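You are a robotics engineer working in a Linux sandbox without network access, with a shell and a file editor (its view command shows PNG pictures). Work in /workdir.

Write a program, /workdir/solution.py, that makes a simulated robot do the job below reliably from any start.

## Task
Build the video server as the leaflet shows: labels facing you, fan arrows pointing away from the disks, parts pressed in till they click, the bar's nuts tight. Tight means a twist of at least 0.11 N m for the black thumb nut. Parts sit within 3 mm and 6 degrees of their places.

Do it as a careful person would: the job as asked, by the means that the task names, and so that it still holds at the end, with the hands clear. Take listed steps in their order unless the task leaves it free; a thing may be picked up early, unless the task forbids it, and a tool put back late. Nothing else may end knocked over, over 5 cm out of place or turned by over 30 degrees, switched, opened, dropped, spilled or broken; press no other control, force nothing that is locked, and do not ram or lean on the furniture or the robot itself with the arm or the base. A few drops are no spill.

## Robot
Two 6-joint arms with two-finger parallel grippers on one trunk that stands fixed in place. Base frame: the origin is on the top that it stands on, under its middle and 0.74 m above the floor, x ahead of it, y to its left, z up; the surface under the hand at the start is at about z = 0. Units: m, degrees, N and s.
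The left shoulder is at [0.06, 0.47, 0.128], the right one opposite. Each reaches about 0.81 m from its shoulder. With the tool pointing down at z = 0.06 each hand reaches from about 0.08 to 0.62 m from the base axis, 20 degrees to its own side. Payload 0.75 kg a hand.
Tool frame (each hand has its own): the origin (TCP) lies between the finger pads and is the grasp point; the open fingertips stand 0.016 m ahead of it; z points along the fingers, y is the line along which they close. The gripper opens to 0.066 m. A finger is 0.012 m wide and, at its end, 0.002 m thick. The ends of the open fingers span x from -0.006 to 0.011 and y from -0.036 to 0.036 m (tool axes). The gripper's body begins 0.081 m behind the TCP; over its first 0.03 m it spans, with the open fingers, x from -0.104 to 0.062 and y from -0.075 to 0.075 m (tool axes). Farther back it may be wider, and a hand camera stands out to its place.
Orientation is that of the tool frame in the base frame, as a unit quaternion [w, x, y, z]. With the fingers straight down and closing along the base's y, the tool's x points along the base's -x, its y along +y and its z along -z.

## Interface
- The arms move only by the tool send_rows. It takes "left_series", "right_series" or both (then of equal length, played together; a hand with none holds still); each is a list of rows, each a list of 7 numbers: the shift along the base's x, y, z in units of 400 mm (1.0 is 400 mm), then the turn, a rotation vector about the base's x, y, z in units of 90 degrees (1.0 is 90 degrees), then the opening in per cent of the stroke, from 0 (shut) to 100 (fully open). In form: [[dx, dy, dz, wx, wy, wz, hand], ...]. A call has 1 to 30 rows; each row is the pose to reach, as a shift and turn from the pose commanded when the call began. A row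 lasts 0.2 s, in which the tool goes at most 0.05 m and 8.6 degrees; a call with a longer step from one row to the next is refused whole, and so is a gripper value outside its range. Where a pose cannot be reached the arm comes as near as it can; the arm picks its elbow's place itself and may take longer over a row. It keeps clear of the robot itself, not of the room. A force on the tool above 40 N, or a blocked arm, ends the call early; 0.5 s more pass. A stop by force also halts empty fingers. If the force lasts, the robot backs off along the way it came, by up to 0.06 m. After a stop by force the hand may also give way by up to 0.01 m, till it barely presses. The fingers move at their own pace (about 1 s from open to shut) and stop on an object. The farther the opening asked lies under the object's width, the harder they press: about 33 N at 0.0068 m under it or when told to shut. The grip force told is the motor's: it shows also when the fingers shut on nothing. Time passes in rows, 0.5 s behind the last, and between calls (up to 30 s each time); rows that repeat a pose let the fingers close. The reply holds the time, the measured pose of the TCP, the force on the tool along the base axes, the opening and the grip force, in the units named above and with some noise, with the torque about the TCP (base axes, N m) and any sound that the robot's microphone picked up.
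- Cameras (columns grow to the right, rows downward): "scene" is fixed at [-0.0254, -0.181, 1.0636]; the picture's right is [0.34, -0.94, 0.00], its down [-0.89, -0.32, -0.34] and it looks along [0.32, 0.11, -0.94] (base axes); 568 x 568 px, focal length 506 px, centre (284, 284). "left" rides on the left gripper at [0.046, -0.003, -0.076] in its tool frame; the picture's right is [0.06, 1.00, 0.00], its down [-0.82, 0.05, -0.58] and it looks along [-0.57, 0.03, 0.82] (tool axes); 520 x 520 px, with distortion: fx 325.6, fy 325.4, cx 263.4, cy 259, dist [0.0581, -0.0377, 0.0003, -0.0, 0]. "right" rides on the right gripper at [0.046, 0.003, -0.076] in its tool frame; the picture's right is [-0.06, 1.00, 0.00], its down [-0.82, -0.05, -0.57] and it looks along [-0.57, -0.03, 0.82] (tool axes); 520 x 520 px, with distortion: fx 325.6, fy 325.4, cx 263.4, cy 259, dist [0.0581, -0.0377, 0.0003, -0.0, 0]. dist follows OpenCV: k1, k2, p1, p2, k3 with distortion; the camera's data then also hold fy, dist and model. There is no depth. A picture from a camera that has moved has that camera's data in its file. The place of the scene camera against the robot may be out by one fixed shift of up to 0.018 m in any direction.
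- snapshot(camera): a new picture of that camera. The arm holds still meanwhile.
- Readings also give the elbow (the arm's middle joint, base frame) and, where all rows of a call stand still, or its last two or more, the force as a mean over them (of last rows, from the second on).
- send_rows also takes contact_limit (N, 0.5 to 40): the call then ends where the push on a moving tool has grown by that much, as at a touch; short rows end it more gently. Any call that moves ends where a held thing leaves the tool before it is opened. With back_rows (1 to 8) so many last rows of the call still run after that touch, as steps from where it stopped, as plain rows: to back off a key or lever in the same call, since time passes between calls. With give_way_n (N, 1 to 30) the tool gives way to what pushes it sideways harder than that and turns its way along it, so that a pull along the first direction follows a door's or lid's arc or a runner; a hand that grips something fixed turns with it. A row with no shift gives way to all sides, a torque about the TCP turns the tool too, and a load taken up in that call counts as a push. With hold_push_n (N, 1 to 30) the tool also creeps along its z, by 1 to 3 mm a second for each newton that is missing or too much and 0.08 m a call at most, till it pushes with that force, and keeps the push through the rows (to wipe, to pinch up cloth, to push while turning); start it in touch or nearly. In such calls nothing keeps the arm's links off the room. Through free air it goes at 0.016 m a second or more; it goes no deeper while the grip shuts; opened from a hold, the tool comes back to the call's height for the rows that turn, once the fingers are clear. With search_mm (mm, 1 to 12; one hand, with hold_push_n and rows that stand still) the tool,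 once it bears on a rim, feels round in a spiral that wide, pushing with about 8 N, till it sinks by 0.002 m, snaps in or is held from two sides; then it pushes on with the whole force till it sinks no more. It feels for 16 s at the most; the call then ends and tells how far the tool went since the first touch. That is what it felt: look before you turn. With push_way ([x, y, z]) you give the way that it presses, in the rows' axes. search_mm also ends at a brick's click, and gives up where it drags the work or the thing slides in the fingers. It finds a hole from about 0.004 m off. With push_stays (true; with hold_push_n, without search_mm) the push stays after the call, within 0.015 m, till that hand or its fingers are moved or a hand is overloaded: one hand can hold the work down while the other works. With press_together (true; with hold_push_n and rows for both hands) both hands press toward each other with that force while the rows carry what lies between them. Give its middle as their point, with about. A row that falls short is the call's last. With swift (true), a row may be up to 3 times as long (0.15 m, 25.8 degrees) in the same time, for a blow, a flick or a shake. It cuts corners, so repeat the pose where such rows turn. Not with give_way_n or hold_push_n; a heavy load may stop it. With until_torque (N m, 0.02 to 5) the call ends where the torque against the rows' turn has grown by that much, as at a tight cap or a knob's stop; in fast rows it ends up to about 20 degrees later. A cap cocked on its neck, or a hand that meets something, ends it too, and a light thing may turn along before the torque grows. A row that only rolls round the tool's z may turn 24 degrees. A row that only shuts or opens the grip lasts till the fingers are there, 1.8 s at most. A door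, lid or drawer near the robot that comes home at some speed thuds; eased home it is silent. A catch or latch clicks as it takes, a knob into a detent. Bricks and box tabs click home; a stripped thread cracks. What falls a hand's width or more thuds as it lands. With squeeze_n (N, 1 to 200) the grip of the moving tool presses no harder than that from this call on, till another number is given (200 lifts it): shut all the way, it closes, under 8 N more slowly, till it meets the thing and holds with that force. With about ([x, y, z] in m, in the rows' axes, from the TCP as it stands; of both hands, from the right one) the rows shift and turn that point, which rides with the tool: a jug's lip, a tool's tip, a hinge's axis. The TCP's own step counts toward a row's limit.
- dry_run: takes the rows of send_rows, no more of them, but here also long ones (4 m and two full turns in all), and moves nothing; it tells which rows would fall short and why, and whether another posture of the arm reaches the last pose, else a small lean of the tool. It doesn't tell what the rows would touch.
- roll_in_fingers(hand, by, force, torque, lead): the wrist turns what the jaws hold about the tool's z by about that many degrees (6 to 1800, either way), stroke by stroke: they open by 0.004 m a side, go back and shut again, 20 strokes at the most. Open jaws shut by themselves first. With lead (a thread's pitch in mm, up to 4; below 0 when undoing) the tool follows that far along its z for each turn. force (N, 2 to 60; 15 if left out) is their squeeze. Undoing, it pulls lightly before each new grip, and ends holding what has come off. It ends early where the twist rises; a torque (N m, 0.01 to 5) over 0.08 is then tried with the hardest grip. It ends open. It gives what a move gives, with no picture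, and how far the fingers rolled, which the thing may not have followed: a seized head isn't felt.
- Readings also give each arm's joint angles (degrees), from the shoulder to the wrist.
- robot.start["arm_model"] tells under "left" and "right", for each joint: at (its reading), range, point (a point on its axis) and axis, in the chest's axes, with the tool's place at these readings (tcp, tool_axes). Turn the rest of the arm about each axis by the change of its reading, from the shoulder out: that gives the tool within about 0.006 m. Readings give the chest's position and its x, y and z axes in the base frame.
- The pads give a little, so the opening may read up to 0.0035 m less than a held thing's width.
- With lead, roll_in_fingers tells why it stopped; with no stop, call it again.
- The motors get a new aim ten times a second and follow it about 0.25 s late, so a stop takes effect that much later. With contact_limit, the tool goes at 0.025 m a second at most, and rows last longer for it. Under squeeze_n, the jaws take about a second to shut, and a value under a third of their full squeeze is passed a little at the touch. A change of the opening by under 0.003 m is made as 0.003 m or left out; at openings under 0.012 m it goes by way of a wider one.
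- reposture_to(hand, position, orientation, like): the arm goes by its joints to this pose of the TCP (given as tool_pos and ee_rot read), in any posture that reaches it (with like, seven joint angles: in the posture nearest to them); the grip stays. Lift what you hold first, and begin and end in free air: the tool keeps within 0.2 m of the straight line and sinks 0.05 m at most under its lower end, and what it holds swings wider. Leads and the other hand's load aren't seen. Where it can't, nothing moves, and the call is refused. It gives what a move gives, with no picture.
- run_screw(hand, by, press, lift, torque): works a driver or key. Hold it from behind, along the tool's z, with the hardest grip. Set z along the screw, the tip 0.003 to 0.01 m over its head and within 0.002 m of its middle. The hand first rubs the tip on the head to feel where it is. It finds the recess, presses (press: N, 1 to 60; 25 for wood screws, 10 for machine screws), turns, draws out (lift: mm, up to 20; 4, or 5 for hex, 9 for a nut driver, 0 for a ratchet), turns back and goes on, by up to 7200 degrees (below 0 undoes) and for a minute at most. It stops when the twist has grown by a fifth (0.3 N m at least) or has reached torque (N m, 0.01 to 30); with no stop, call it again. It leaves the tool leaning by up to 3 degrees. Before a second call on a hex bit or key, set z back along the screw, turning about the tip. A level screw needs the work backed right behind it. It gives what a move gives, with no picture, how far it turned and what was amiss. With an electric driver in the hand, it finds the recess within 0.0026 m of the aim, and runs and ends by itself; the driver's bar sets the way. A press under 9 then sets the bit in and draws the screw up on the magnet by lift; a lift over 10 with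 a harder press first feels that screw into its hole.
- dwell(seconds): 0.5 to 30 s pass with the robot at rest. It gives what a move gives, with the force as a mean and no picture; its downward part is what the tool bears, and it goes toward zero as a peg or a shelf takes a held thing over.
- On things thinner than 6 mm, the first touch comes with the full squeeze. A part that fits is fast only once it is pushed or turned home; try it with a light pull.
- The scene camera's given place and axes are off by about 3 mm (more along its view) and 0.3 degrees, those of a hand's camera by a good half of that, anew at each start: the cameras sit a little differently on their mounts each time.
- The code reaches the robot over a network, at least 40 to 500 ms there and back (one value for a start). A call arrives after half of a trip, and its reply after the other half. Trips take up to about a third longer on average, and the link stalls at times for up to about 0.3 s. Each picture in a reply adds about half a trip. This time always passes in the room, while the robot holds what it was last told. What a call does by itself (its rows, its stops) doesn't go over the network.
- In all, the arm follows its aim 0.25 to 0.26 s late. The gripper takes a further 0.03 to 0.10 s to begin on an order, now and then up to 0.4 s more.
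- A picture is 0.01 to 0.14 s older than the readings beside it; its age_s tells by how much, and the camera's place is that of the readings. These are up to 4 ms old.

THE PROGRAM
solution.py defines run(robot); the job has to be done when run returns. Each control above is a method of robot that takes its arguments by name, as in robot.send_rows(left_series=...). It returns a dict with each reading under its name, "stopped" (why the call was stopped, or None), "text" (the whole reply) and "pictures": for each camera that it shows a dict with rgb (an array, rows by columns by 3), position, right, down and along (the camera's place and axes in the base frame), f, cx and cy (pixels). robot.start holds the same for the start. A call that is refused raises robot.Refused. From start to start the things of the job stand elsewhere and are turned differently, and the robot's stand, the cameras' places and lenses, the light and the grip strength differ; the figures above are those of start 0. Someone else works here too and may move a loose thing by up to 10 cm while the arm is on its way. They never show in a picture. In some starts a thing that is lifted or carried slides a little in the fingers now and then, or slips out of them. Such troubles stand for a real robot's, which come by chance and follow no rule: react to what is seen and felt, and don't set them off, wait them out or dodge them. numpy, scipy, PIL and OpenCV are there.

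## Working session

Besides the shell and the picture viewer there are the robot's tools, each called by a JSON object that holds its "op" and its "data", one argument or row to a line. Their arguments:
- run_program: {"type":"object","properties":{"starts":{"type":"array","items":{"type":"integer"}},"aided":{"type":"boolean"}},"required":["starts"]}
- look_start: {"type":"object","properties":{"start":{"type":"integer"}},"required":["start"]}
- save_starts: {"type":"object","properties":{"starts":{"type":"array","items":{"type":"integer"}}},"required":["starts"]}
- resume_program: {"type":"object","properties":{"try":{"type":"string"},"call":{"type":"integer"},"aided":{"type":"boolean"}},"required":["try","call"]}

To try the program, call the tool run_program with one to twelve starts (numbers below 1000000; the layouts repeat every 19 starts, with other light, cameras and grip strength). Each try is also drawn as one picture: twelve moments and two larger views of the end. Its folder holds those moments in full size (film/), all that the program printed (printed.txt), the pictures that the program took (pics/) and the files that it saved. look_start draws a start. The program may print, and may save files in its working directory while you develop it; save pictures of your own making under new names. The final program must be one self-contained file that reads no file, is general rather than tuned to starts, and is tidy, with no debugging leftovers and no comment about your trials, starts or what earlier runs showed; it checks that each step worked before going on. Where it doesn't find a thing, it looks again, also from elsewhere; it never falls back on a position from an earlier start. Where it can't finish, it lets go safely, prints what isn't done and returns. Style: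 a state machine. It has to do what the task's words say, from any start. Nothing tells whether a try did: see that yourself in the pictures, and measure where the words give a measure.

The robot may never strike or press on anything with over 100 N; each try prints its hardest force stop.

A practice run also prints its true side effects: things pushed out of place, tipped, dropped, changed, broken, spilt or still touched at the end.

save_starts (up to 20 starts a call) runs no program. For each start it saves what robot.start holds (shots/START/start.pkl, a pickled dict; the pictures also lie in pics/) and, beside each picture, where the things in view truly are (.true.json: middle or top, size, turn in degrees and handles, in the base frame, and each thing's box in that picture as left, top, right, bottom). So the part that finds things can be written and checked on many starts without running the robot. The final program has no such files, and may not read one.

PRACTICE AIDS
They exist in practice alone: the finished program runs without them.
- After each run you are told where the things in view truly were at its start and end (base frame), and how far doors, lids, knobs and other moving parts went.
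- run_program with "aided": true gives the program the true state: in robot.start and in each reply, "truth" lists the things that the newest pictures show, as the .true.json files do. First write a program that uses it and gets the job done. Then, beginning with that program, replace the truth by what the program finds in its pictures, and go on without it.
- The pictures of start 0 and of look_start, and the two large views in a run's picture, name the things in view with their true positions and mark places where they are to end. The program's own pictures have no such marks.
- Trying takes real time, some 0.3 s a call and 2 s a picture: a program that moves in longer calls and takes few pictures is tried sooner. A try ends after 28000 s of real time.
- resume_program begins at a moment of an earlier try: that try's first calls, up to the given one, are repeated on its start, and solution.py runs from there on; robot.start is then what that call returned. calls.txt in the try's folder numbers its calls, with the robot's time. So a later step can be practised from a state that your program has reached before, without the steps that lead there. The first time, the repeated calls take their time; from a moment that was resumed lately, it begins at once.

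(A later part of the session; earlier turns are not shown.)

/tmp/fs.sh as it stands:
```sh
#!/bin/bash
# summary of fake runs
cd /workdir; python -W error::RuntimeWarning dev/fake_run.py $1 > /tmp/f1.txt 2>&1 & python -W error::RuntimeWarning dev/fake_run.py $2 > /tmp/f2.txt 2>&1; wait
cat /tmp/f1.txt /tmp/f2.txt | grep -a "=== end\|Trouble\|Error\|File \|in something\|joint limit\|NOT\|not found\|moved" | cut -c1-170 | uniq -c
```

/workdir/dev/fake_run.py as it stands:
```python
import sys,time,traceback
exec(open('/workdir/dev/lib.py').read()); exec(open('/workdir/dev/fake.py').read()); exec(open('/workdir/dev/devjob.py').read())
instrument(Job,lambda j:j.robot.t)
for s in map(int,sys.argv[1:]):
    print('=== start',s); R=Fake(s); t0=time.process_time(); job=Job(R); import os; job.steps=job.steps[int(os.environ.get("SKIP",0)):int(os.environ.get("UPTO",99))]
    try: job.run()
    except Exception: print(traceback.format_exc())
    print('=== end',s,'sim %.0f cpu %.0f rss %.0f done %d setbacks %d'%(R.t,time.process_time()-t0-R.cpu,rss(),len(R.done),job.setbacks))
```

```bash
cd /workdir; time SKIP=6 UPTO=9 /tmp/fs.sh "5" "11"; time /tmp/fs.sh "0 16" "3 18"
```

```text
      1    FAKE: hand in something by 21.0 at [-173. -355.   26.]
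      2 Trouble in grasp: the fingers shut to 54 mm on the power module
      1    FAKE: hand in something by 21.2 at [-172. -358.   26.]
      1 Trouble in grasp: the fingers shut to 54 mm on the power module
      1    FAKE: hand in something by 20.5 at [-169. -360.   24.]
      1 Trouble in grasp: the fingers shut to 54 mm on the power module
      1 === end 5 sim 341 cpu 22 rss 489 done 3 setbacks 0
      5 Trouble in carry: there is no clear way
      1 === end 11 sim 283 cpu 28 rss 480 done 3 setbacks 0
      1    FAKE: hand in something by 14.8 at [ -57. -389.   33.]
      1 === end 0 sim 906 cpu 30 rss 585 done 16 setbacks 0
      1 === end 16 sim 841 cpu 29 rss 585 done 16 setbacks 0
      1    FAKE: hand in something by 1.0 at [-234.  107.   16.]
      1 === end 3 sim 905 cpu 29 rss 485 done 16 setbacks 0
      1 Trouble in carry: there is no clear way
      1 === end 18 sim 909 cpu 30 rss 485 done 16 setbacks 0
real	0m34.919s
user	1m0.084s
sys	0m2.457s

real	1m28.306s
user	2m51.179s
sys	0m3.134s
```

```bash
cd /workdir; cat src/k_job.py
```

```text
# ----------------------------------------------------------------------------
# The job, as a state machine
# ----------------------------------------------------------------------------

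SURVEY = {"right": ((130, -120), (130, 30), (-200, -30), (-200, -250), (-60, -290), (-50, -420), (120, -420),
                    (260, -330), (90, -260)),
          "left": ((130, 120), (260, 280), (130, 330), (20, 290), (-110, 330), (-200, 200))}

# Where a part that bears on a rim is tried next: along the pads, in which it may have slid, and across them.
PROBES = 1.1 * np.array(sorted(((along, across) for along in range(-4, 5) for across in (0, -1, 1)
                                if abs(along) < 3 or not across), key=lambda probe: norm(probe * np.array([1, 1.2]))))


class Job:
    """Each state is a method that returns the next state. Trouble leads to recover."""

    PATIENCE, STAMINA = 9, 1500

    def __init__(self, robot):
        self.robot, self.world = robot, World()
        self.arms = [Arm(robot, side, self.world) for side in SURVEY]
        self.finder, self.steps = Finder(self.world), list(STEPS)
        self.arm, self.part, self.transfer, self.place = self.arms[0], None, None, None
        self.unsurveyed, self.survey_views = list(self.arms), []
        self.setbacks, self.plans, self.looks, self.intent = 0, 0, [], np.eye(4)
        self.unwound, self.strokes, self.firm = None, 0, 0

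    def run(self):
        state, turns = self.survey, 0
        while state:
            turns += 1
            try:
                state = state() if turns < self.STAMINA else self.give_up()
            except (Trouble, self.robot.Refused) as trouble:
                print(f"Trouble in {state.__name__}: {trouble}")
                self.setbacks += 1
                state = self.recover if self.setbacks <= self.PATIENCE else self.give_up

    # Helpers

    def use(self, arm):
        """Makes an arm the working one, with the other out of its way."""
        if arm is not self.arm or not self.survey_views:
            self.arm = self.arms[arm is self.arms[0]]
            self.arm.park()
        self.arm = arm
        return arm

    def nearest_arms(self, point):
        return sorted(self.arms, key=lambda arm: norm(apply(arm.calibration.base, arm.chain.shoulder) - point)
                      - 70 * (arm is self.arm))

    def look_at(self, point, distance, arms=None, carrier=None, **wishes):
        """A picture of a point, by the nearest arm that can take it."""
        for arm in arms or self.nearest_arms(point):
            for farther in (0, 40, 90):
                posture = arm.vantage(np.array(point, float), distance + farther, **wishes)
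                if posture is not None:
                    self.use(arm).travel(posture)
                    return arm.look(carrier)

    def seat(self):
        """The seat of the step at hand. A nut is put on aslant where the arm is at full stretch."""
        kind, seat = self.steps[0]
        seat = self.world.chassis.pose @ seat
        if kind is THUMB_NUT:
            arm = self.nearest_arms(seat[:3, 3])[0]
            way = (seat[:3, 3] - apply(arm.calibration.base, arm.chain.shoulder)) * [1, 1, 0]
            seat = placed(turn(np.interp(norm(way), (520, 560), (0, 10)) * np.cross(unit(way), Z)) @ seat, seat[:3, 3])
        return seat

    def tool_at(self, height):
        """The hand's pose with its load this high over the target."""
        return shift(z=height) @ self.target() @ inv(self.part.in_hand)

    def target(self):
        return self.holder().pose @ self.place if self.holder() else self.place

    def holder(self):
        return {"seat": self.world.chassis, "rack": self.world.tray}.get(self.transfer.role)

    def height(self):
        """How high the load is over the target."""
        return (self.arm.pose @ self.part.in_hand)[2, 3] - self.target()[2, 3]

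    def grasp_pose(self):
        """The hand's pose round the part. Beside its own base the hand swerves, and the pads will turn the part."""
        arm, opening = self.transfer.arm, self.transfer.openings[0]
        tools = np.array([self.part.pose @ self.transfer.grip @ rx(angle) for angle in (0, 6, -6, 12, -12)])
        q, fits = arm.joints(tools), self.world.relief(self.part).admits(tools, opening, BARE)
        room = np.minimum(base_clearance(arm.chain, q, opening), 10)
        return tools[np.where(fits & (arm.slack(q) > 0) | (room[0] == 10), room, -99).argmax()]

    def descend(self, heights, allowance):
        """Lowers the load step by step. Returns whether it has kept up."""
        for height in heights:
            self.arm.slide(self.tool_at(height), free=False)
            if self.height() > height + allowance:
                return False
        return True

    def probe_rim(self, entry, end):
        """Lowers the load gently into deep guides. While it bears on their rim, it is tried a little aside."""
        arm, part, in_hand = self.arm, self.part, self.part.in_hand
        across = unit(arm.pose[:3, 1] * [1, 1, 0])
        for probe in PROBES[:None if part.failures else 7] @ [np.cross(across, Z), across] @ arm.pose[:3, :3]:
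            part.in_hand = shift(*probe) @ in_hand
            arm.settle_at(self.tool_at(entry + 2.5))
            if self.descend(entry - np.array([1.5, 3.7, 6]), 1.8 + 0.6 * min(part.failures, 3)):
                self.descend(np.linspace(entry - 6, end - 1.5, 2 + int((entry - end - 4.5) / 10))[1:], 5)
                if arm.clicked or self.height() < end + 5:
                    return True
            arm.slide(self.tool_at(entry + 5), free=False)
        part.in_hand = in_hand
        return False

    def feel_rim(self, entry, end):
        """Sets the load in a shallow seat. Unless it is clearly in, the robot feels for the way."""
        arm = self.arm
        arm.settle_at(self.tool_at(entry + 2.5))
        if self.descend([end - 2], 3.2) or arm.clicked:
            return True
        found = "sank" in arm.push(8, search_mm=4) or arm.clicked or self.height() < (entry + end) / 2
        if found or self.caught():
            self.part.in_hand = inv(arm.pose) @ shift(z=self.height()) @ self.target()
            return True
        return False

    def caught(self):
        """Whether the load stays down under a light pull, as a nut does that has met its thread."""
        height = self.height()
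        self.arm.relax()
        self.arm.slide(shift(z=6) @ self.arm.pose, free=False)
        return self.part.kind is THUMB_NUT and self.height() < height + 3

    def nut_grip(self):
        """The hand's pose round a nut on its stud, wound back for a stroke. A firm nut is taken off centre."""
        twist, aside = (-30, 2.5) if self.firm else (-WIND, 0.5)
        return placed(self.unwound @ rz(twist), self.seat()[:3, 3] + 5.2 * Z) @ shift(-aside, 0, -10), twist

    def lose_load(self):
        self.part.pose = self.arm.pose @ self.part.in_hand
        self.arm.let_go()
        self.finder.forget(self.part)

    def look_at_load(self):
        """Checks the load and its target. Returns whether the plan still holds."""
        arm, part, before = self.arm, self.part, self.part.in_hand
        arm.find_load(arm.look(self.holder()))
        if arm.dropped() or (arm.held_width < 2 and part.share < 0.25):
            self.lose_load()
            raise Trouble(f"the {part.kind.name} is not in the hand")
        gap, angle = gap_between(before, part.in_hand)
        return gap < 4 and angle < 6 and self.transfer.role in self.first_stops()

    def first_stops(self):
        """Where the part may go next. It is put down to be taken anew if it keeps
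        failing, or if its marks have not been made out."""
        part = self.part
        if self.arm.load and part.kind.ups and self.arm.misses > 1:
            return ["spot"]
        return ["spot", "rack"] + ["seat"] * (len(part.likely_poses()) == 1)

    # States that find things

    def survey(self):
        """Each arm finds the kit and looks over its side of the table."""
        while self.unsurveyed:
            arm = self.use(self.unsurveyed[0])
            views = [arm.find_kit(), *(self.look_at((x, y, 10), 290, [arm]) for x, y in SURVEY[arm.side])]
            views = [view for view in views if view]
            arm.find_fingers(views)
            for view in views:
                view.riders = arm.riders()
                arm.register(view)
            self.survey_views += views
            self.unsurveyed.pop(0)
        find_leaflet(self.world, self.survey_views)
        self.world.unsurveyed = []
        self.finder.search(self.survey_views)
        return self.choose

    def choose(self):
        """Takes up the next step, once everything has been found."""
        if not self.steps:
            return self.finish
        kind, seat = self.steps[0][0], self.seat()
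        parts = self.world.loose(kind)
        if self.finder.missing() and self.finder.fruitless < (8 if parts else 84):
            return self.search
        if not parts:
            print(f"The {kind.name} was not found.")
            return self.give_up
        if self.part not in parts:
            self.part = min(parts, key=lambda part: (part.carrier is not self.world.chassis, part.failures,
                                                     norm(part.pose[:3, 3] - seat[:3, 3])))
            self.plans, self.looks = 0, []
        doubtful = len(self.part.likely_poses()) > 1 or (self.part.failures and not self.looks)
        if doubtful and len(self.looks) < 3:
            return self.examine
        return self.return_to_nut if kind is THUMB_NUT and self.part.carrier else self.plan

    def search(self):
        point, distance = self.finder.next_place(self.arms)
        view = self.look_at(point + 10 * Z, distance)
        self.finder.search([view] if view else [])
        return self.choose

    def examine(self):
        """Looks at the part from close by, from a side on which its marks may be."""
        part = self.part
        faces = np.array([pose[:3, :3] @ mark.outward() for pose in part.likely_poses()
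                          for mark in part.shape.marks[:1]]).reshape(-1, 3)
        earlier = np.reshape(self.looks, (-1, 3))
        view = self.look_at(part.pose[:3, 3] + 8 * Z, 170, None, part.carrier, slants=(15, 30, 45, 60), dislike=lambda ways: (
            200 * (ways @ earlier.T > 0.9).sum(1) - 350 * np.clip(-ways @ faces.T - 0.3, 0, 0.4).sum(1)))
        if not view:
            raise Trouble(f"there is no place from which to see the {part.kind.name}")
        self.looks.append(unit(part.pose[:3, 3] - view.pose[:3, 3]))
        self.finder.revisit(view, part)
        return self.choose

    def plan(self):
        self.plans += 1
        if self.plans > 12:
            raise Trouble(f"the {self.part.kind.name} keeps needing a new plan")
        self.transfer = Planner(self.world, self.arms, self.part, self.seat(), self.first_stops()).first_transfer()
        self.place = inv(self.holder().pose) @ self.transfer.target if self.holder() else self.transfer.target
        self.part.pose = self.transfer.start
        if self.arm.load:
            self.part.in_hand = inv(self.transfer.grip)
        return self.carry if self.arm.load else self.approach

    # States that move a part

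    def approach(self):
        """Comes over the part and fits it again, as it may have been moved."""
        part, arm = self.part, self.use(self.transfer.arm)
        before, doubts, self.intent = part.pose, len(part.likely_poses()), part.pose @ self.transfer.grip
        hover = arm.over(self.grasp_pose(), 50)
        if arm.would_see(hover, part.pose[:3, 3]):
            arm.travel(hover)
            view = arm.look(part.carrier)
        else:
            view = self.look_at(part.pose[:3, 3], 150, [arm], part.carrier, near=hover)
        if view:
            self.finder.revisit(view, part)
        gap, angle = gap_between(before, part.pose)
        if part not in self.world.parts or gap > 3 or angle > 6 or len(part.likely_poses()) != doubts:
            return self.choose
        if np.abs(arm.q - hover).max() > 3:
            arm.travel(hover)
        return self.grasp

    def grasp(self):
        """Takes the part. One that stands straight in its seat is not lifted at first, but pressed again."""
        part, arm, width = self.part, self.arm, self.transfer.width
        tool, seated = self.grasp_pose(), part.carrier is self.holder() is self.world.chassis
        arm.clicked = False
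        arm.grip(self.transfer.openings[0])
        arm.settle_at(tool, 0.7)
        if gap_between(tool, arm.pose)[0] > 3:
            raise Trouble(f"the fingers did not get round the {part.kind.name}")
        arm.grip(0)
        if not width - 4.5 < arm.width < width + 1.5:
            arm.grip(self.transfer.openings[0])
            raise Trouble(f"the fingers shut to {arm.width:.0f} mm on the {part.kind.name}")
        arm.take(part, self.transfer.grip)
        straight = part.pose[2, 2] > np.cos(rad(2)) and self.height() < part.kind.fitting.end + 2
        return self.press if seated and straight and part.kind.fitting.force and part.failures % 2 else self.carry

    def carry(self):
        """Takes the part to just over its target, and sees how it lies in the hand."""
        arm, self.intent = self.arm, self.tool_at(0)
        goal = self.tool_at(15 + (self.part.kind.fitting.entry if self.holder() else 0))
        over = arm.over(goal, 0)
        arm.travel(over, [arm.way_up(20)], [(arm.line(arm.pose_at(over), goal), 90)])
        if not self.look_at_load():
            return self.plan
        return self.insert if self.holder() else self.set_down

    def set_down(self):
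        self.arm.slide(self.tool_at(-1), free=False)
        return self.release

    def insert(self):
        """Takes the part past the rim of its place and down until it rests, which has to be at the right height."""
        arm, part, (entry, end, force, _) = self.arm, self.part, self.part.kind.fitting
        if self.transfer.role == "rack":
            end = force = 0
        arm.clicked = False
        if not (self.probe_rim if entry - end > 8 else self.feel_rim)(entry, end):
            raise Trouble(f"the {part.kind.name} does not go in")
        return self.screw if part.kind is THUMB_NUT else self.press if force else self.release

    def press(self):
        """Presses on the part, harder and harder until it clicks. In the end it is rocked, as it may be wedged."""
        arm, force = self.arm, self.part.kind.fitting.force
        if not arm.clicked:
            arm.press(min(force, 26))
        if not arm.clicked:
            arm.push(min(force + 6, 30), 1.0)
        for rock in (0, 2, 4):
            if not arm.clicked and self.height() > 0.4 * self.part.kind.fitting.end - 1:
                arm.push(30, 2.4, rock)
        return self.release

    def screw(self):
        """One stroke on the nut. It is tight once three strokes in a row meet the torque."""
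        arm, part, before = self.arm, self.part, self.arm.twist
        if arm.load:
            self.unwound, self.strokes, self.firm = arm.pose @ rz(-before), 0, 0
        met = arm.roll(WIND - before, *((0.2, 8) if self.firm else (0.16, 23.9)))
        self.firm = self.firm + 1 if met and arm.twist - before < 30 else int(met)
        self.strokes += 1
        if arm.load:
            arm.let_go()
            part.pose, part.carrier = self.world.chassis.pose @ self.steps[0][1], self.world.chassis
        if self.firm == 3:
            return self.release
        if self.strokes == 16:
            raise Trouble("the nut does not get tight")
        arm.grip(30)
        arm.slide(shift(z=8) @ arm.pose, free=False)
        arm.roll(self.nut_grip()[1] - arm.twist, 5)
        return self.regrip

    def return_to_nut(self):
        """A nut that is on its stud is never lifted again."""
        arm, self.strokes, self.firm = self.use(self.transfer.arm), 0, 0
        arm.travel(arm.over(self.nut_grip()[0], 20))
        arm.grip(30)
        return self.regrip

    def regrip(self):
        arm = self.arm
        arm.look(self.world.chassis)
        arm.settle_at(self.nut_grip()[0], 1.0)
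        arm.grip(0)
        if not 15 < arm.width < 24:
            raise Trouble("the fingers missed the nut")
        arm.relax(2)
        return self.screw

    def release(self):
        arm, part = self.arm, self.part
        arm.relax()
        arm.grip(self.transfer.openings[1])
        if arm.load:
            arm.let_go()
            part.pose, part.carrier, self.looks = self.target(), self.holder(), []
        arm.rise(40)
        return self.check if self.transfer.role == "seat" else self.choose

    def check(self):
        """A part counts as built in if it has clicked, or else if it is seen in its seat."""
        arm, part, kind = self.arm, self.part, self.part.kind
        arm.grip(STROKE)
        view, seat = arm.look(self.world.chassis), part.pose
        if kind.fitting.force and not arm.clicked:
            raise Trouble(f"the {kind.name} has not clicked")
        if not kind.fitting.force:
            fit = align([view], [part], seat[:3, 3], spread(0.6, 0.6, 2, 2, 2, 1))
            gap, angle = gap_between(seat, part.pose)
            if fit.share < 0.35 or gap > 2.8 or angle > 5:
                raise Trouble(f"the {kind.name} is not in its seat")
        part.built, self.setbacks = True, 0
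        self.steps.pop(0)
        print(f"The {kind.name} is in.")
        return self.choose

    # States that end things

    def recover(self):
        """Gets the hand into free air, and finds out whether it still holds its load."""
        arm = self.arm
        if self.part:
            self.part.mishaps.append((arm, self.intent))
            arm.misses += 1
        arm.relax()
        if arm.dropped():
            self.lose_load()
        if not arm.load and not arm.opening:
            arm.grip(arm.width + 10)
        arm.rise(15)
        if self.unsurveyed:
            return self.survey
        if arm.load:
            self.plans = 0
            self.look_at_load()
            return self.plan
        self.part = None
        return self.choose

    def give_up(self):
        """Puts down what is held, and says what is left."""
        for kind, _ in self.steps:
            print(f"Not done: the {kind.name}.")
        with contextlib.suppress(Trouble, self.robot.Refused):
            self.arm.relax()
            for _ in range(3 if self.arm.load else 0):
                self.arm.push(3)
            self.arm.grip(self.arm.width + 10)
            if self.arm.load:
                self.arm.let_go()
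            self.arm.rise(40)
            self.finish()

    def finish(self):
        self.arm.park()


def run(robot):
    Job(robot).run()
```

```bash
cd /workdir; cat src/g_arm.py
```

```text
# ----------------------------------------------------------------------------
# An arm: moving it to where it is meant to be, and looking with its camera
# ----------------------------------------------------------------------------

class Trouble(Exception):
    """A step did not go as planned."""


def camera_pose(picture):
    pose = shift(*1000 * np.array(picture["position"]))
    pose[:3, :3] = Rotation.from_matrix(np.c_[picture["right"], picture["down"], picture["along"]]).as_matrix()
    return pose


class Encoder:
    """Turns a picture's camera pose, which is finer and newer than the last reading, into a
    reading. The two differ by a mount on the tool and by a shift in the base frame."""

    def __init__(self):
        self.rows, self.values, self.turns = [np.c_[np.zeros((3, 3)), 0.15 * np.eye(3)]], [np.zeros(3)], []

    def tool(self, reading, camera):
        self.rows.append(np.c_[reading[:3, :3], np.eye(3)])
        self.values.append(camera[:3, 3] - reading[:3, 3])
        self.turns.append(reading[:3, :3].T @ camera[:3, :3])
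        places = np.linalg.lstsq(np.vstack(self.rows), np.concatenate(self.values), rcond=None)[0]
        self.mount = shift(*places[:3])
        self.mount[:3, :3] = Rotation.from_matrix(self.turns).mean().as_matrix()
        return shift(*-places[3:]) @ camera @ inv(self.mount)


class Lag:
    """How far each joint stays behind its aim: a sag, and a friction band on the side of its
    last motion. Both grow with the arm's weight on the joint, and are learnt from the readings."""

    TYPICAL = np.array([[0, 0, 0.12, 0], [0, -1.5, 0.17, 0.8], [0, -1.35, 0.15, 0.62],
                        [0, -4.5, 0.1, 2], [0, -4.5, 0.15, 2], [0, -5, 0.14, 2]])
    ROW_SCATTER, EXACT_SCATTER = np.array([0.14, 0.16, 0.23, 0.19, 0.22, 0.23]), np.full(6, 0.06)
    GIVE = np.array([0.18, 0.18, 0.157, 0.62, 0.62, 0.62])
    PRESLIDE = 0.07

    def __init__(self, chain):
        self.chain, self.values = chain, self.TYPICAL.copy()
        self.covariance = np.array([spread(0.1, 0.01 + 0.22 * abs(sag), 0.04, 0.01 + 0.2 * band)
                                    for _, sag, _, band in self.TYPICAL])
        self.side, self.moved, self.weight = np.zeros(6), np.zeros(6), 0.0

    def terms(self, q, side):
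        """What the values are multiplied by."""
        pose, points, axes = self.chain.links(q)
        elbow, wrist, hand = (np.cross(point - points, axes)[:, 2] / 1000
                              for point in (points[2], points[3], apply(pose, (-10, 0, -100))))
        lever = hand + 0.3 * wrist + 0.5 * elbow * (np.arange(6) < 2)
        return np.c_[np.ones(6), lever, side, side * np.abs(lever)]

    def give(self, q, weight):
        """How much farther the aim has to lie for a weight between the fingers."""
        pose, points, axes = self.chain.links(q)
        return -self.GIVE * weight * np.cross(pose[:3, 3] - points, axes)[:, 2] / 1000

    def aim(self, q, side=np.zeros(6)):
        return q + self.give(q, self.weight) + (self.terms(q, side) * self.values).sum(1)

    def aims(self, q, path):
        aims, steps = [], np.diff([q, *path], axis=0)
        for step, goal in zip(steps, path):
            self.side = np.clip(self.side + step / self.PRESLIDE, -1, 1)
            aims.append(self.aim(goal, self.side))
        self.moved = np.abs(steps).sum(0)
        self.covariance[:, 0, 0] += min(0.015 + 0.002 * norm(self.moved), 0.09) ** 2
        return np.array(aims)

    def learn(self, q, aim, scatter):
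        terms, misses = self.terms(q, self.side), aim - self.aim(q, self.side)
        for j in np.flatnonzero((np.abs(self.side) == 1) & (self.moved > 2 * scatter) & (np.abs(misses) < 1)):
            covariance = self.covariance[j]
            gain = covariance @ terms[j] / (terms[j] @ covariance @ terms[j] + scatter[j] ** 2)
            self.values[j] += gain * misses[j]
            covariance -= np.outer(gain, terms[j] @ covariance)


class Arm:
    """All poses are true ones of the tool, in the kit's frame."""

    HOME = np.array([10.0, -25.0, 105.0, 0.0, 100.0, 0.0])
    EFFORT = np.array([1, 1, 1, 0.7, 0.7, 0.5])
    SWEET_SPOT = 17

    def __init__(self, robot, side, world):
        self.robot, self.side, self.world, self.chain = robot, side, world, Chain(side)
        self.lag, self.opening, self.load = Lag(self.chain), STROKE, None
        self.clicked = self.slipped = False
        self.read(robot.start)
        self.encoder = Encoder()
        self.encoder.tool(self.reading, camera_pose(robot.start["pictures"][side]))
        self.mount, self.patch = self.encoder.mount, np.eye(4)
        self.calibration = Calibration(self.chain, world.stand.pose, self.mount)
        self.aim, self.held_width, self.misses, self.barred = None, 0.0, 0, []

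    # Readings and kinematics

    def read(self, reply):
        w, x, y, z = reply[self.side + "_ee_rot"]
        self.reading = shift(*1000 * np.array(reply[self.side + "_tool_pos"]))
        self.reading[:3, :3] = Rotation.from_quat([x, y, z, w]).as_matrix()
        q = self.chain.joints(self.reading)
        self.q = q if np.isfinite(q).all() else np.delete(reply[self.side + "_joint angles"], 2)
        self.width = 1000 * reply[self.side + "_width"]
        self.reply = self.listen(reply)

    def listen(self, reply):
        self.clicked |= any(word in reply.get("heard", "") for word in ("snap", "click"))
        self.slipped |= "left the tool" in (reply.get("stopped") or "")
        return reply

    def pose_at(self, q):
        return self.patch @ self.calibration.camera(q) @ inv(self.mount)

    @property
    def pose(self):
        return self.pose_at(self.q)

    @property
    def twist(self):
        return self.q[5] * self.chain.sign

    def joints(self, poses):
        return self.calibration.joints(inv(self.patch) @ poses @ self.mount)

    def slack(self, q):
        """How many degrees these postures are from the arm's limits; below 0 if beyond."""
        ends = np.minimum(q - self.chain.LOW, self.chain.HIGH - q).min(-1) - 2.5
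        folded = 106 + 0.3 * np.maximum(150 - np.abs(q[..., 5]), 0) - q[..., 4]
        return np.nan_to_num(np.min([ends, folded, q[..., 2] - self.chain.CRANK - 9], 0), nan=-99)

    # Motion

    def sync(self, aim):
        """Sets the commanded pose outright. For a short way, this is more exact than rows."""
        pose = self.chain.tool(aim)
        x, y, z, w = Rotation.from_matrix(pose[:3, :3]).as_quat().tolist()
        self.read(self.robot.reposture_to(hand=self.side, position=(pose[:3, 3] / 1000).tolist(),
                                          orientation=[w, x, y, z], like=np.insert(aim, 2, 0).tolist()))
        self.aim = None if self.reply["stopped"] else aim
        return self.reply["stopped"]

    def play(self, aims, **options):
        """Sends joint aims as rows. Returns why they were stopped, if they were."""
        if self.aim is None and self.sync(self.lag.aim(self.q)):
            return self.reply["stopped"]
        smooth = [self.aim]
        for aim in aims:
            gap, angle = gap_between(self.chain.tool(smooth[-1]), self.chain.tool(aim))
            smooth += list(np.linspace(smooth[-1], aim, 2 + int(max(gap / 49, angle / 8.4)))[1:])
        for first in range(1, len(smooth), 30):
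            origin, chunk = self.chain.tool(self.aim), smooth[first:first + 30]
            rows = [[*(step_between(origin, self.chain.tool(aim)) / np.repeat([400, 90], 3)).tolist(),
                     float(np.clip(100 * self.opening / STROKE, 0, 100))] for aim in chunk]
            self.read(self.robot.send_rows(**{self.side + "_series": rows}, **options))
            self.aim = chunk[-1]
            if self.reply["stopped"] or "short" in self.reply["text"]:
                self.aim = None
                return self.reply["stopped"] or "fell short"

    def paced(self, path, speed):
        """Rows along a fine path of postures, starting and ending gently."""
        poses = self.chain.tool(path)
        gaps = norm(np.diff(poses[:, :3, 3], axis=0), axis=1) / (0.2 * speed)
        angles = deg(norm(np.diff(poses[:, :3, :3], axis=0), axis=(1, 2))) / 2 ** 0.5 / min(7.6, 1 + speed / 12)
        length = np.r_[0, np.cumsum(np.maximum(gaps, angles) + 1e-9)]
        rows = 1
        while True:
            pace = np.minimum(np.minimum(np.arange(1, rows + 1), np.arange(rows, 0, -1)) * 0.4 + (speed < 70), 1)
            if pace.sum() >= length[-1]:
                marks = np.cumsum(pace) / pace.sum() * length[-1]
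                return [np.array([np.interp(mark, length, joint) for joint in path.T]) for mark in marks]
            rows += 1

    def line(self, start, goal):
        """Postures along the straight way between two poses."""
        step = step_between(start, goal)
        path = self.joints(np.array([nudged(start, step * t) for t in np.linspace(0, 1, 12)]))
        if not np.isfinite(path).all():
            raise Trouble("the way is out of reach")
        return path

    def follow(self, legs, free=True, settle=2):
        """Runs legs of (path, speed). Free motion teaches the lag and must not be stopped."""
        rows = [row for path, speed in legs for row in self.paced(path, speed)]
        stopped = self.play(self.lag.aims(self.q, rows + rows[-1:] * settle))
        if stopped and free:
            self.barred.append(rows[-1])
            raise Trouble("the arm was stopped: " + stopped)
        if free:
            self.lag.learn(self.q, self.aim, Lag.ROW_SCATTER)

    def slide(self, goal, free=True):
        """Goes straight to a pose in short, exact moves. Joints that turn round first take up
        their friction. Close by the robot's own body, only rows are accepted."""
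        start, step = self.pose, step_between(self.pose, goal)
        length = norm(step[:3]) + 2 * norm(step[3:])
        shares = list(np.linspace(0, 1, 2 + int(length / 30))[1:])
        if length > 3 and ((self.line(start, goal)[-1] - self.q) * self.lag.side < -0.15)[1:3].any():
            shares.insert(0, 1.5 / length)
        for share in shares:
            aims = self.lag.aims(self.q, self.line(start, nudged(start, share * step))[-1:])
            try:
                stopped = self.sync(aims[0])
            except self.robot.Refused:
                stopped = self.play(aims.repeat(3, 0))
            if stopped:
                raise Trouble("the arm was stopped: " + stopped)
            if free:
                self.lag.learn(self.q, self.aim, Lag.EXACT_SCATTER)

    def settle_at(self, goal, tolerance=0.5):
        """Comes down to a pose, again if it lands too far beside it."""
        for attempt in range(4):
            if attempt:
                self.slide(shift(z=2.5) @ goal)
            self.slide(goal)
            if norm(step_between(goal, self.pose)[:3] * [1, 1, 0.6]) < tolerance * (1 + 0.3 * attempt):
                break

    def press(self, force):
        """Leans straight down, by aiming each joint as far beyond as it will give."""
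        give = self.lag.give(self.q, -force)
        side = np.where(np.abs(give) > 0.3, np.sign(give), self.lag.side)
        shares = [*np.linspace(0, 1, 3 + int(force / 5)), 1, 1]
        self.play([self.lag.aim(self.q, side) + share * give for share in shares])

    def push(self, force, seconds=0.6, rock=0, **options):
        """Lets the robot press straight down, while the hand stands still or rocks to and fro
        by some degrees. Returns why it stopped, if it did."""
        rows = [[0.0, 0.0, 0.0, *(self.reading[:3, 1] * rock * np.sin(phase) / 90).tolist(), 100 * self.opening / STROKE]
                for phase in np.linspace(0, 2 * np.pi, round(seconds / 0.2))]
        way = (self.reading @ inv(self.pose))[:3, :3] @ -Z
        self.read(self.robot.send_rows(**{self.side + "_series": rows}, hold_push_n=force,
                                       push_way=way.tolist(), **options))
        self.aim = None
        return self.reply["stopped"] or ""

    def relax(self, force=0):
        """Takes all force off what the hand touches, or all but this much downward."""
        aim = self.lag.aim(self.q) + self.lag.give(self.q, -force)
        if self.aim is None:
            self.sync(aim)
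        else:
            self.play(np.linspace(self.aim, aim, 3)[1:])

    def grip(self, opening):
        self.opening = min(opening, STROKE)
        return self.play([self.lag.aim(self.q) if self.aim is None else self.aim])

    def roll(self, angle, torque, pace=23.9):
        """Turns the hand about its own axis until the torque is met. Returns whether it was."""
        if self.aim is None:
            self.relax()
        axis = self.chain.tool(self.aim)[:3, 2]
        turns = [0, *np.linspace(0, angle, 1 + int(np.ceil(abs(angle) / pace)))[1:], angle]
        rows = [[0.0, 0.0, 0.0, *(axis * t / 90).tolist(), 100 * self.opening / STROKE] for t in turns]
        self.read(self.robot.send_rows(**{self.side + "_series": rows}, until_torque=torque))
        self.aim = self.aim + np.eye(6)[5] * self.chain.sign * angle
        if self.reply["stopped"] or "short" in self.reply["text"]:
            self.aim = None
        return "torque" in (self.reply["stopped"] or "")

    # The load

    def take(self, part, grip):
        """Notes a part as held. The pads centre and align it; the rest is as the hand came down."""
        miss = inv(part.pose @ grip) @ self.pose
        part.in_hand = inv(grip @ shift(miss[0, 3], 0, miss[2, 3]) @ ry(turn_of(miss)[1]))
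        part.carrier, self.load, self.lag.weight, self.held_width = None, part, part.kind.weight, self.width
        self.slipped, self.misses = False, 0

    def let_go(self):
        self.load.in_hand, self.load, self.lag.weight = None, None, 0.0

    def dropped(self):
        return self.load and (self.slipped or self.width < min(self.held_width - 1.5, 0.6 * self.held_width))

    def find_load(self, view):
        """Fits the load to a view, as it was taken and as it may have slid. A small one lies in the
        fingers' shadow, so a slide is believed only if it is plain to see."""
        part, pad, axes = self.load, self.pose @ shift(*TIP - 6 * Z), np.kron(np.eye(2), self.pose[:3, :3])
        slides = Slides(view, part, pad)

        def fitted(pose, handicap):
            part.pose = pose
            fit = align([view], [part], pad[:3, 3], axes @ spread(0.8, 0.4, 0.8, 1, 1.5, 1) @ axes.T)
            return slides.score() - handicap, fit.share, part.pose

        taken = fitted(self.pose @ part.in_hand, -0.3 * part.kind.small)
        guesses = [(pose, handicap) for swivel, handicap in ((0.5, 0.08), (12, 0.16))
                   for pose in slides.likely_poses(swivel)]
        _, part.share, part.pose = max([taken, *(fitted(*guess) for guess in guesses)], key=lambda result: result[0])
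        if len(part.likely_poses()) > 1:
            read_marks(part, view)
        part.in_hand = inv(self.pose) @ part.pose

    # Finding a way

    def clear(self, q, relief, ease=TRAVEL):
        """Whether the arm, with its load or with open fingers, is clear of everything in these postures."""
        poses = self.pose_at(q)
        free = relief.admits(poses, self.width if self.load else STROKE, ease)
        if self.load:
            free &= relief.above(poses @ self.load.in_hand, self.load.kind.skin,
                                 relief.MAPS[ease, 0], 1.6 * relief.HEADROOM[ease, 0]) > 0
        free &= base_clearance(self.chain, q, self.width if self.load else STROKE) > (8 if ease > TIGHT else -4)
        _, joints, _ = self.chain.links(q + self.calibration.offsets)
        forearm = apply(self.calibration.base, np.linspace(joints[:, 2], joints[:, 3], 8))
        heights = relief.height(forearm[..., 0], forearm[..., 1], 5)
        return free & (forearm[..., 2] - 45 > heights).all(0)

    def raised(self, q):
        """Postures above this one: straight up, and swung up at the shoulder."""
        straight = self.joints(np.array([shift(z=height) @ self.pose_at(q) for height in (35, 80)]))
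        swung = np.clip(q + np.outer((5, 12, 20, 30), [0, -1, 0, 0, 1, 0]), self.chain.LOW + 3, self.chain.HIGH - 3)
        return [*straight[self.slack(straight) > -1], *swung]

    def route(self, start, goal):
        """The quickest legs between two postures, by way of others. Less room means less speed."""
        relief = self.world.relief(self.load)
        first = np.arange(6) < np.c_[[1, 3, 5]]
        others = (start + goal) / 2 + np.random.default_rng(0).normal(size=(120, 6)) * [25, 25, 25, 20, 25, 20]
        others = np.vstack([np.where(first, start, goal), np.where(first, goal, start), others])
        others = others[self.slack(others) > 0]
        nodes = np.array([start, goal, *self.raised(start), *self.raised(goal), *others[self.clear(others, relief)][:30]])
        costs, legs = 12 + norm((nodes[:, None] - nodes) * self.EFFORT, axis=2), {}
        while len(legs) < 200:
            totals, before = dijkstra(costs, indices=0, return_predecessors=True)
            if totals[1] == np.inf:
                break
            hops = [(before[1], 1)]
            while hops[0][0]:
                hops.insert(0, (before[hops[0][0]], hops[0][0]))
            if all(hop in legs for hop in hops):
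                return [legs[hop] for hop in hops]
            a, b = next(hop for hop in hops if hop not in legs)
            path = np.linspace(nodes[a], nodes[b], 3 + int(np.abs(nodes[a] - nodes[b]) @ [1, 1, 0.8, 0.4, 0.4, 0.25]))
            for ease, speed, toll in ((TRAVEL, 220, 1), (NEAR, 90, 6), (TIGHT, 45, 20), (None, 0, np.inf)):
                if not ease or self.clear(path[2 * (a == 0):len(path) - (b == 1)], relief, ease).all():
                    costs[a, b], legs[a, b] = toll * costs[a, b], (path, speed)
                    break
        raise Trouble("there is no clear way")

    def over(self, pose, least):
        """The lowest posture straight above a pose from which the arm can travel."""
        q = self.joints(np.array([shift(z=height) @ pose for height in np.arange(least, 160, 8)]))
        q = q[np.logical_and.accumulate(self.slack(q) > -2)]
        if not len(q):
            raise Trouble("there is no room above")
        relief = self.world.relief(self.load)
        return q[sum(self.clear(q, relief, ease) for ease in (TRAVEL, NEAR, TIGHT)).argmax()]

    def way_up(self, least):
        """The leg that takes the hand out from between things."""
        return self.line(self.pose, self.pose_at(self.over(self.pose, least))), 90

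    def rise(self, least):
        self.follow([self.way_up(least)], free=False, settle=0)

    def travel(self, goal, before=(), after=()):
        """Goes to a posture through free air, between the given legs."""
        self.opening = self.opening if self.load else STROKE
        start = before[-1][0][-1] if before else self.q
        self.follow([*before, *self.route(start, goal), *after])
        self.patch = np.eye(4)

    def park(self):
        if np.abs(self.q - self.HOME).max() > 5:
            self.travel(self.HOME)

    # Sight

    def riders(self):
        return [Body(finger_mask(round(self.width)), inv(self.mount))]

    def snap(self):
        picture = self.listen(self.robot.snapshot(camera=self.side))["pictures"][self.side]
        q = self.q = self.chain.joints(self.encoder.tool(self.reading, camera_pose(picture)))
        if self.load:
            self.load.pose = self.pose @ self.load.in_hand
        view = View(picture, self.patch @ self.calibration.camera(q), self.world.bodies(), self.riders())
        view.q = q
        return view

    def register(self, view):
        """Lays a view on the kit's edges. Returns the fit, if it can be trusted."""
        view.pose = expected = self.calibration.camera(view.q)
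        fit = align([view], self.world.kit, expected[:3, 3], self.calibration.doubt(view.q), move_views=True)
        if fit.share > 0.35 and fit.count > 25:
            return fit
        view.pose = expected

    def track(self, view, carrier):
        """Follows the chassis or the tray, if it is seen much better somewhere else than where it was."""
        riders = [carrier, *(part for part in self.world.parts if part.carrier is carrier)]
        results, before, usual = [], carrier.pose, np.trace(self.calibration.doubt(view.q)[:2, :2]) ** 0.5
        for doubt, handicap in ((usual, 0), (2.5, 0.07), (8, 0.15)):
            fit = align([view], riders, self.pose[:3, 3], spread(doubt, doubt, 0.3, 0.03, 0.03, doubt / 2.5))
            results.append((fit.share - handicap, fit, carrier.pose))
            self.world.move(carrier, before)
            if fit.share > 0.7:
                break
        _, fit, pose = max(results, key=lambda result: result[0])
        if fit.share > 0.45 and fit.count > 60 and norm(fit.step[:2]) + abs(fit.step[5]) > 0.8 + 1.5 * usual:
            self.world.move(carrier, pose)

    def look(self, carrier=None):
        """A picture, with its pose corrected by the kit. It also teaches the calibration."""
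        self.patch = np.eye(4)
        view = self.snap()
        if carrier:
            self.track(view, carrier)
        fit = self.register(view)
        if fit:
            self.calibration.add(view.q, nudged(view.pose, fit.bias), fit.information)
            self.patch = view.pose @ inv(self.calibration.camera(view.q))
        return view

    def would_see(self, q, point):
        x, y, z = apply(inv(self.calibration.camera(q)), point)
        return abs(x) < 0.5 * z and -0.55 * z < y < 0.3 * z

    def vantage(self, point, distance, dislike=lambda ways: 0, slants=(0, 15, 30, 45), near=None):
        """A posture from which the camera sees the point, if there is one. Dislike rates the ways of looking."""
        circle = np.arange(0, 360, 22.5)
        slant, azimuth, roll = (a.ravel() for a in np.meshgrid(slants, circle, circle))
        cameras = np.tile(np.eye(4), (len(slant), 1, 1))
        cameras[:, :3, :3] = spin(2, azimuth) @ spin(1, 180 - slant) @ spin(2, roll)
        ways = cameras[:, :3, 2].copy()
        cameras[:, :3, 3] = point - distance * ways
        q = self.calibration.joints(cameras @ rx(-self.SWEET_SPOT))
        cost = norm((q - (self.q if near is None else near)) * self.EFFORT, axis=1) + 0.6 * slant + dislike(ways)
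        cost += sum(200 * (norm((q - barred) * self.EFFORT, axis=1) < 30) for barred in self.barred)
        order = np.flatnonzero((self.slack(q) > 0) & ((slant > 0) | (azimuth == 0)))
        order = order[np.argsort(cost[order])]
        relief, screen = self.world.relief(self.load), self.world.relief(self.load, *self.world.unsurveyed)
        sight = np.outer(np.linspace(0, distance - 25, 80), Z)
        for first in range(0, len(order), 24):
            ids = order[first:first + 24]
            ids = ids[self.clear(q[ids], relief) & (screen.above(cameras[ids], sight) > 0)]
            if len(ids):
                return q[ids[0]]

    def find_kit(self):
        """The first sighting of the kit, which is told by its two green boards."""
        for k in range(6):
            posture = self.vantage(np.array([10.0, 0, 20]) + 30 * (k % 3) * self.chain.sign * Y, 340,
                                   lambda ways: 90 * norm(ways - rz(25 * (k % 2))[:3, :3] @ [0.4, 0, -0.9], axis=1))
            if posture is not None:
                self.travel(posture)
            view = self.snap()
            for pose in [inv(place) @ view.pose for place in green_places(view)]:
                view.pose = pose
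                pivot = view.on_level(view.centre - [0, 100], PCB)
                align([view], self.world.kit, pivot, spread(9, 9, 7, 2.5, 2.5, 2.5), move_views=True, finest=2)
                fit = align([view], self.world.kit, view.pose[:3, 3], spread(3, 3, 3, 0.7, 0.7, 0.7), move_views=True)
                if fit.share > 0.42:
                    self.calibration.add(view.q, view.pose, fit.information)
                    self.world.stand.pose = self.calibration.base
                    return view
        raise Trouble("the kit is not to be seen")

    def find_fingers(self, views):
        """Corrects the camera's place on the hand by the open fingers in some pictures."""
        fingers = Body(fingertip_shape(self.width), np.eye(4))
        views = [copy.copy(view) for view in views]
        for view in views:
            view.pose, view.scenery, view.riders = self.mount, [BACKDROP], []
        fit = align(views, [fingers], self.mount[:3, 3], spread(1.8, 1.4, 2.2, 0.15, 0.15, 0.15))
        if fit.share > 0.3:
            self.mount = inv(fingers.pose) @ self.mount


def green_places(view):
    """Poses of the kit that lay its boards on the green in a picture, the best first."""
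    pitch = 6.0
    xs, ys = np.arange(-330, 330, pitch), np.arange(-420, 420, pitch)
    points = np.stack(np.meshgrid(xs, ys, [PCB], indexing="ij"), -1).reshape(-1, 3)
    colours = view.colours(view.project(points).reshape(len(xs), len(ys), 2), 1.5)
    shown = view.sees(view.scene()[-1:], points).reshape(len(xs), len(ys))
    green = colours[..., 1] > 1.25 * np.maximum(colours[..., 0], colours[..., 2]) + 2
    evidence = (shown * np.where(green, 1, -0.25)).astype(np.float32)
    grid = np.stack(np.meshgrid(np.arange(-162, 163, pitch), np.arange(-240, 241, pitch), indexing="ij"), -1)
    peaks = []
    for yaw in (-12, -6, 0, 6, 12):
        x, y = np.moveaxis(grid @ rz(yaw)[:2, :2], -1, 0)
        pattern = np.full(x.shape, -0.7, np.float32)
        for (x0, x1), (y0, y1) in (MAINBOARD, BACKPLANE):
            pattern[(x > x0) & (x < x1) & (y > y0) & (y < y1)] = 1
        score = cv2.filter2D(evidence, -1, pattern, borderType=cv2.BORDER_CONSTANT)
        peaks += [(score[i, j] * (1 - abs(yaw) / 200), xs[i], ys[j], yaw)
                  for i, j in np.argwhere((score == cv2.dilate(score, np.ones((15, 15)))) & (score > 0))]
    places = []
    for _, x, y, yaw in sorted(peaks, reverse=True):
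        if all(norm(place[:2, 3] - (x, y)) > 40 for place in places):
            places.append(shift(x, y) @ rz(yaw))
    return places[:3]
```

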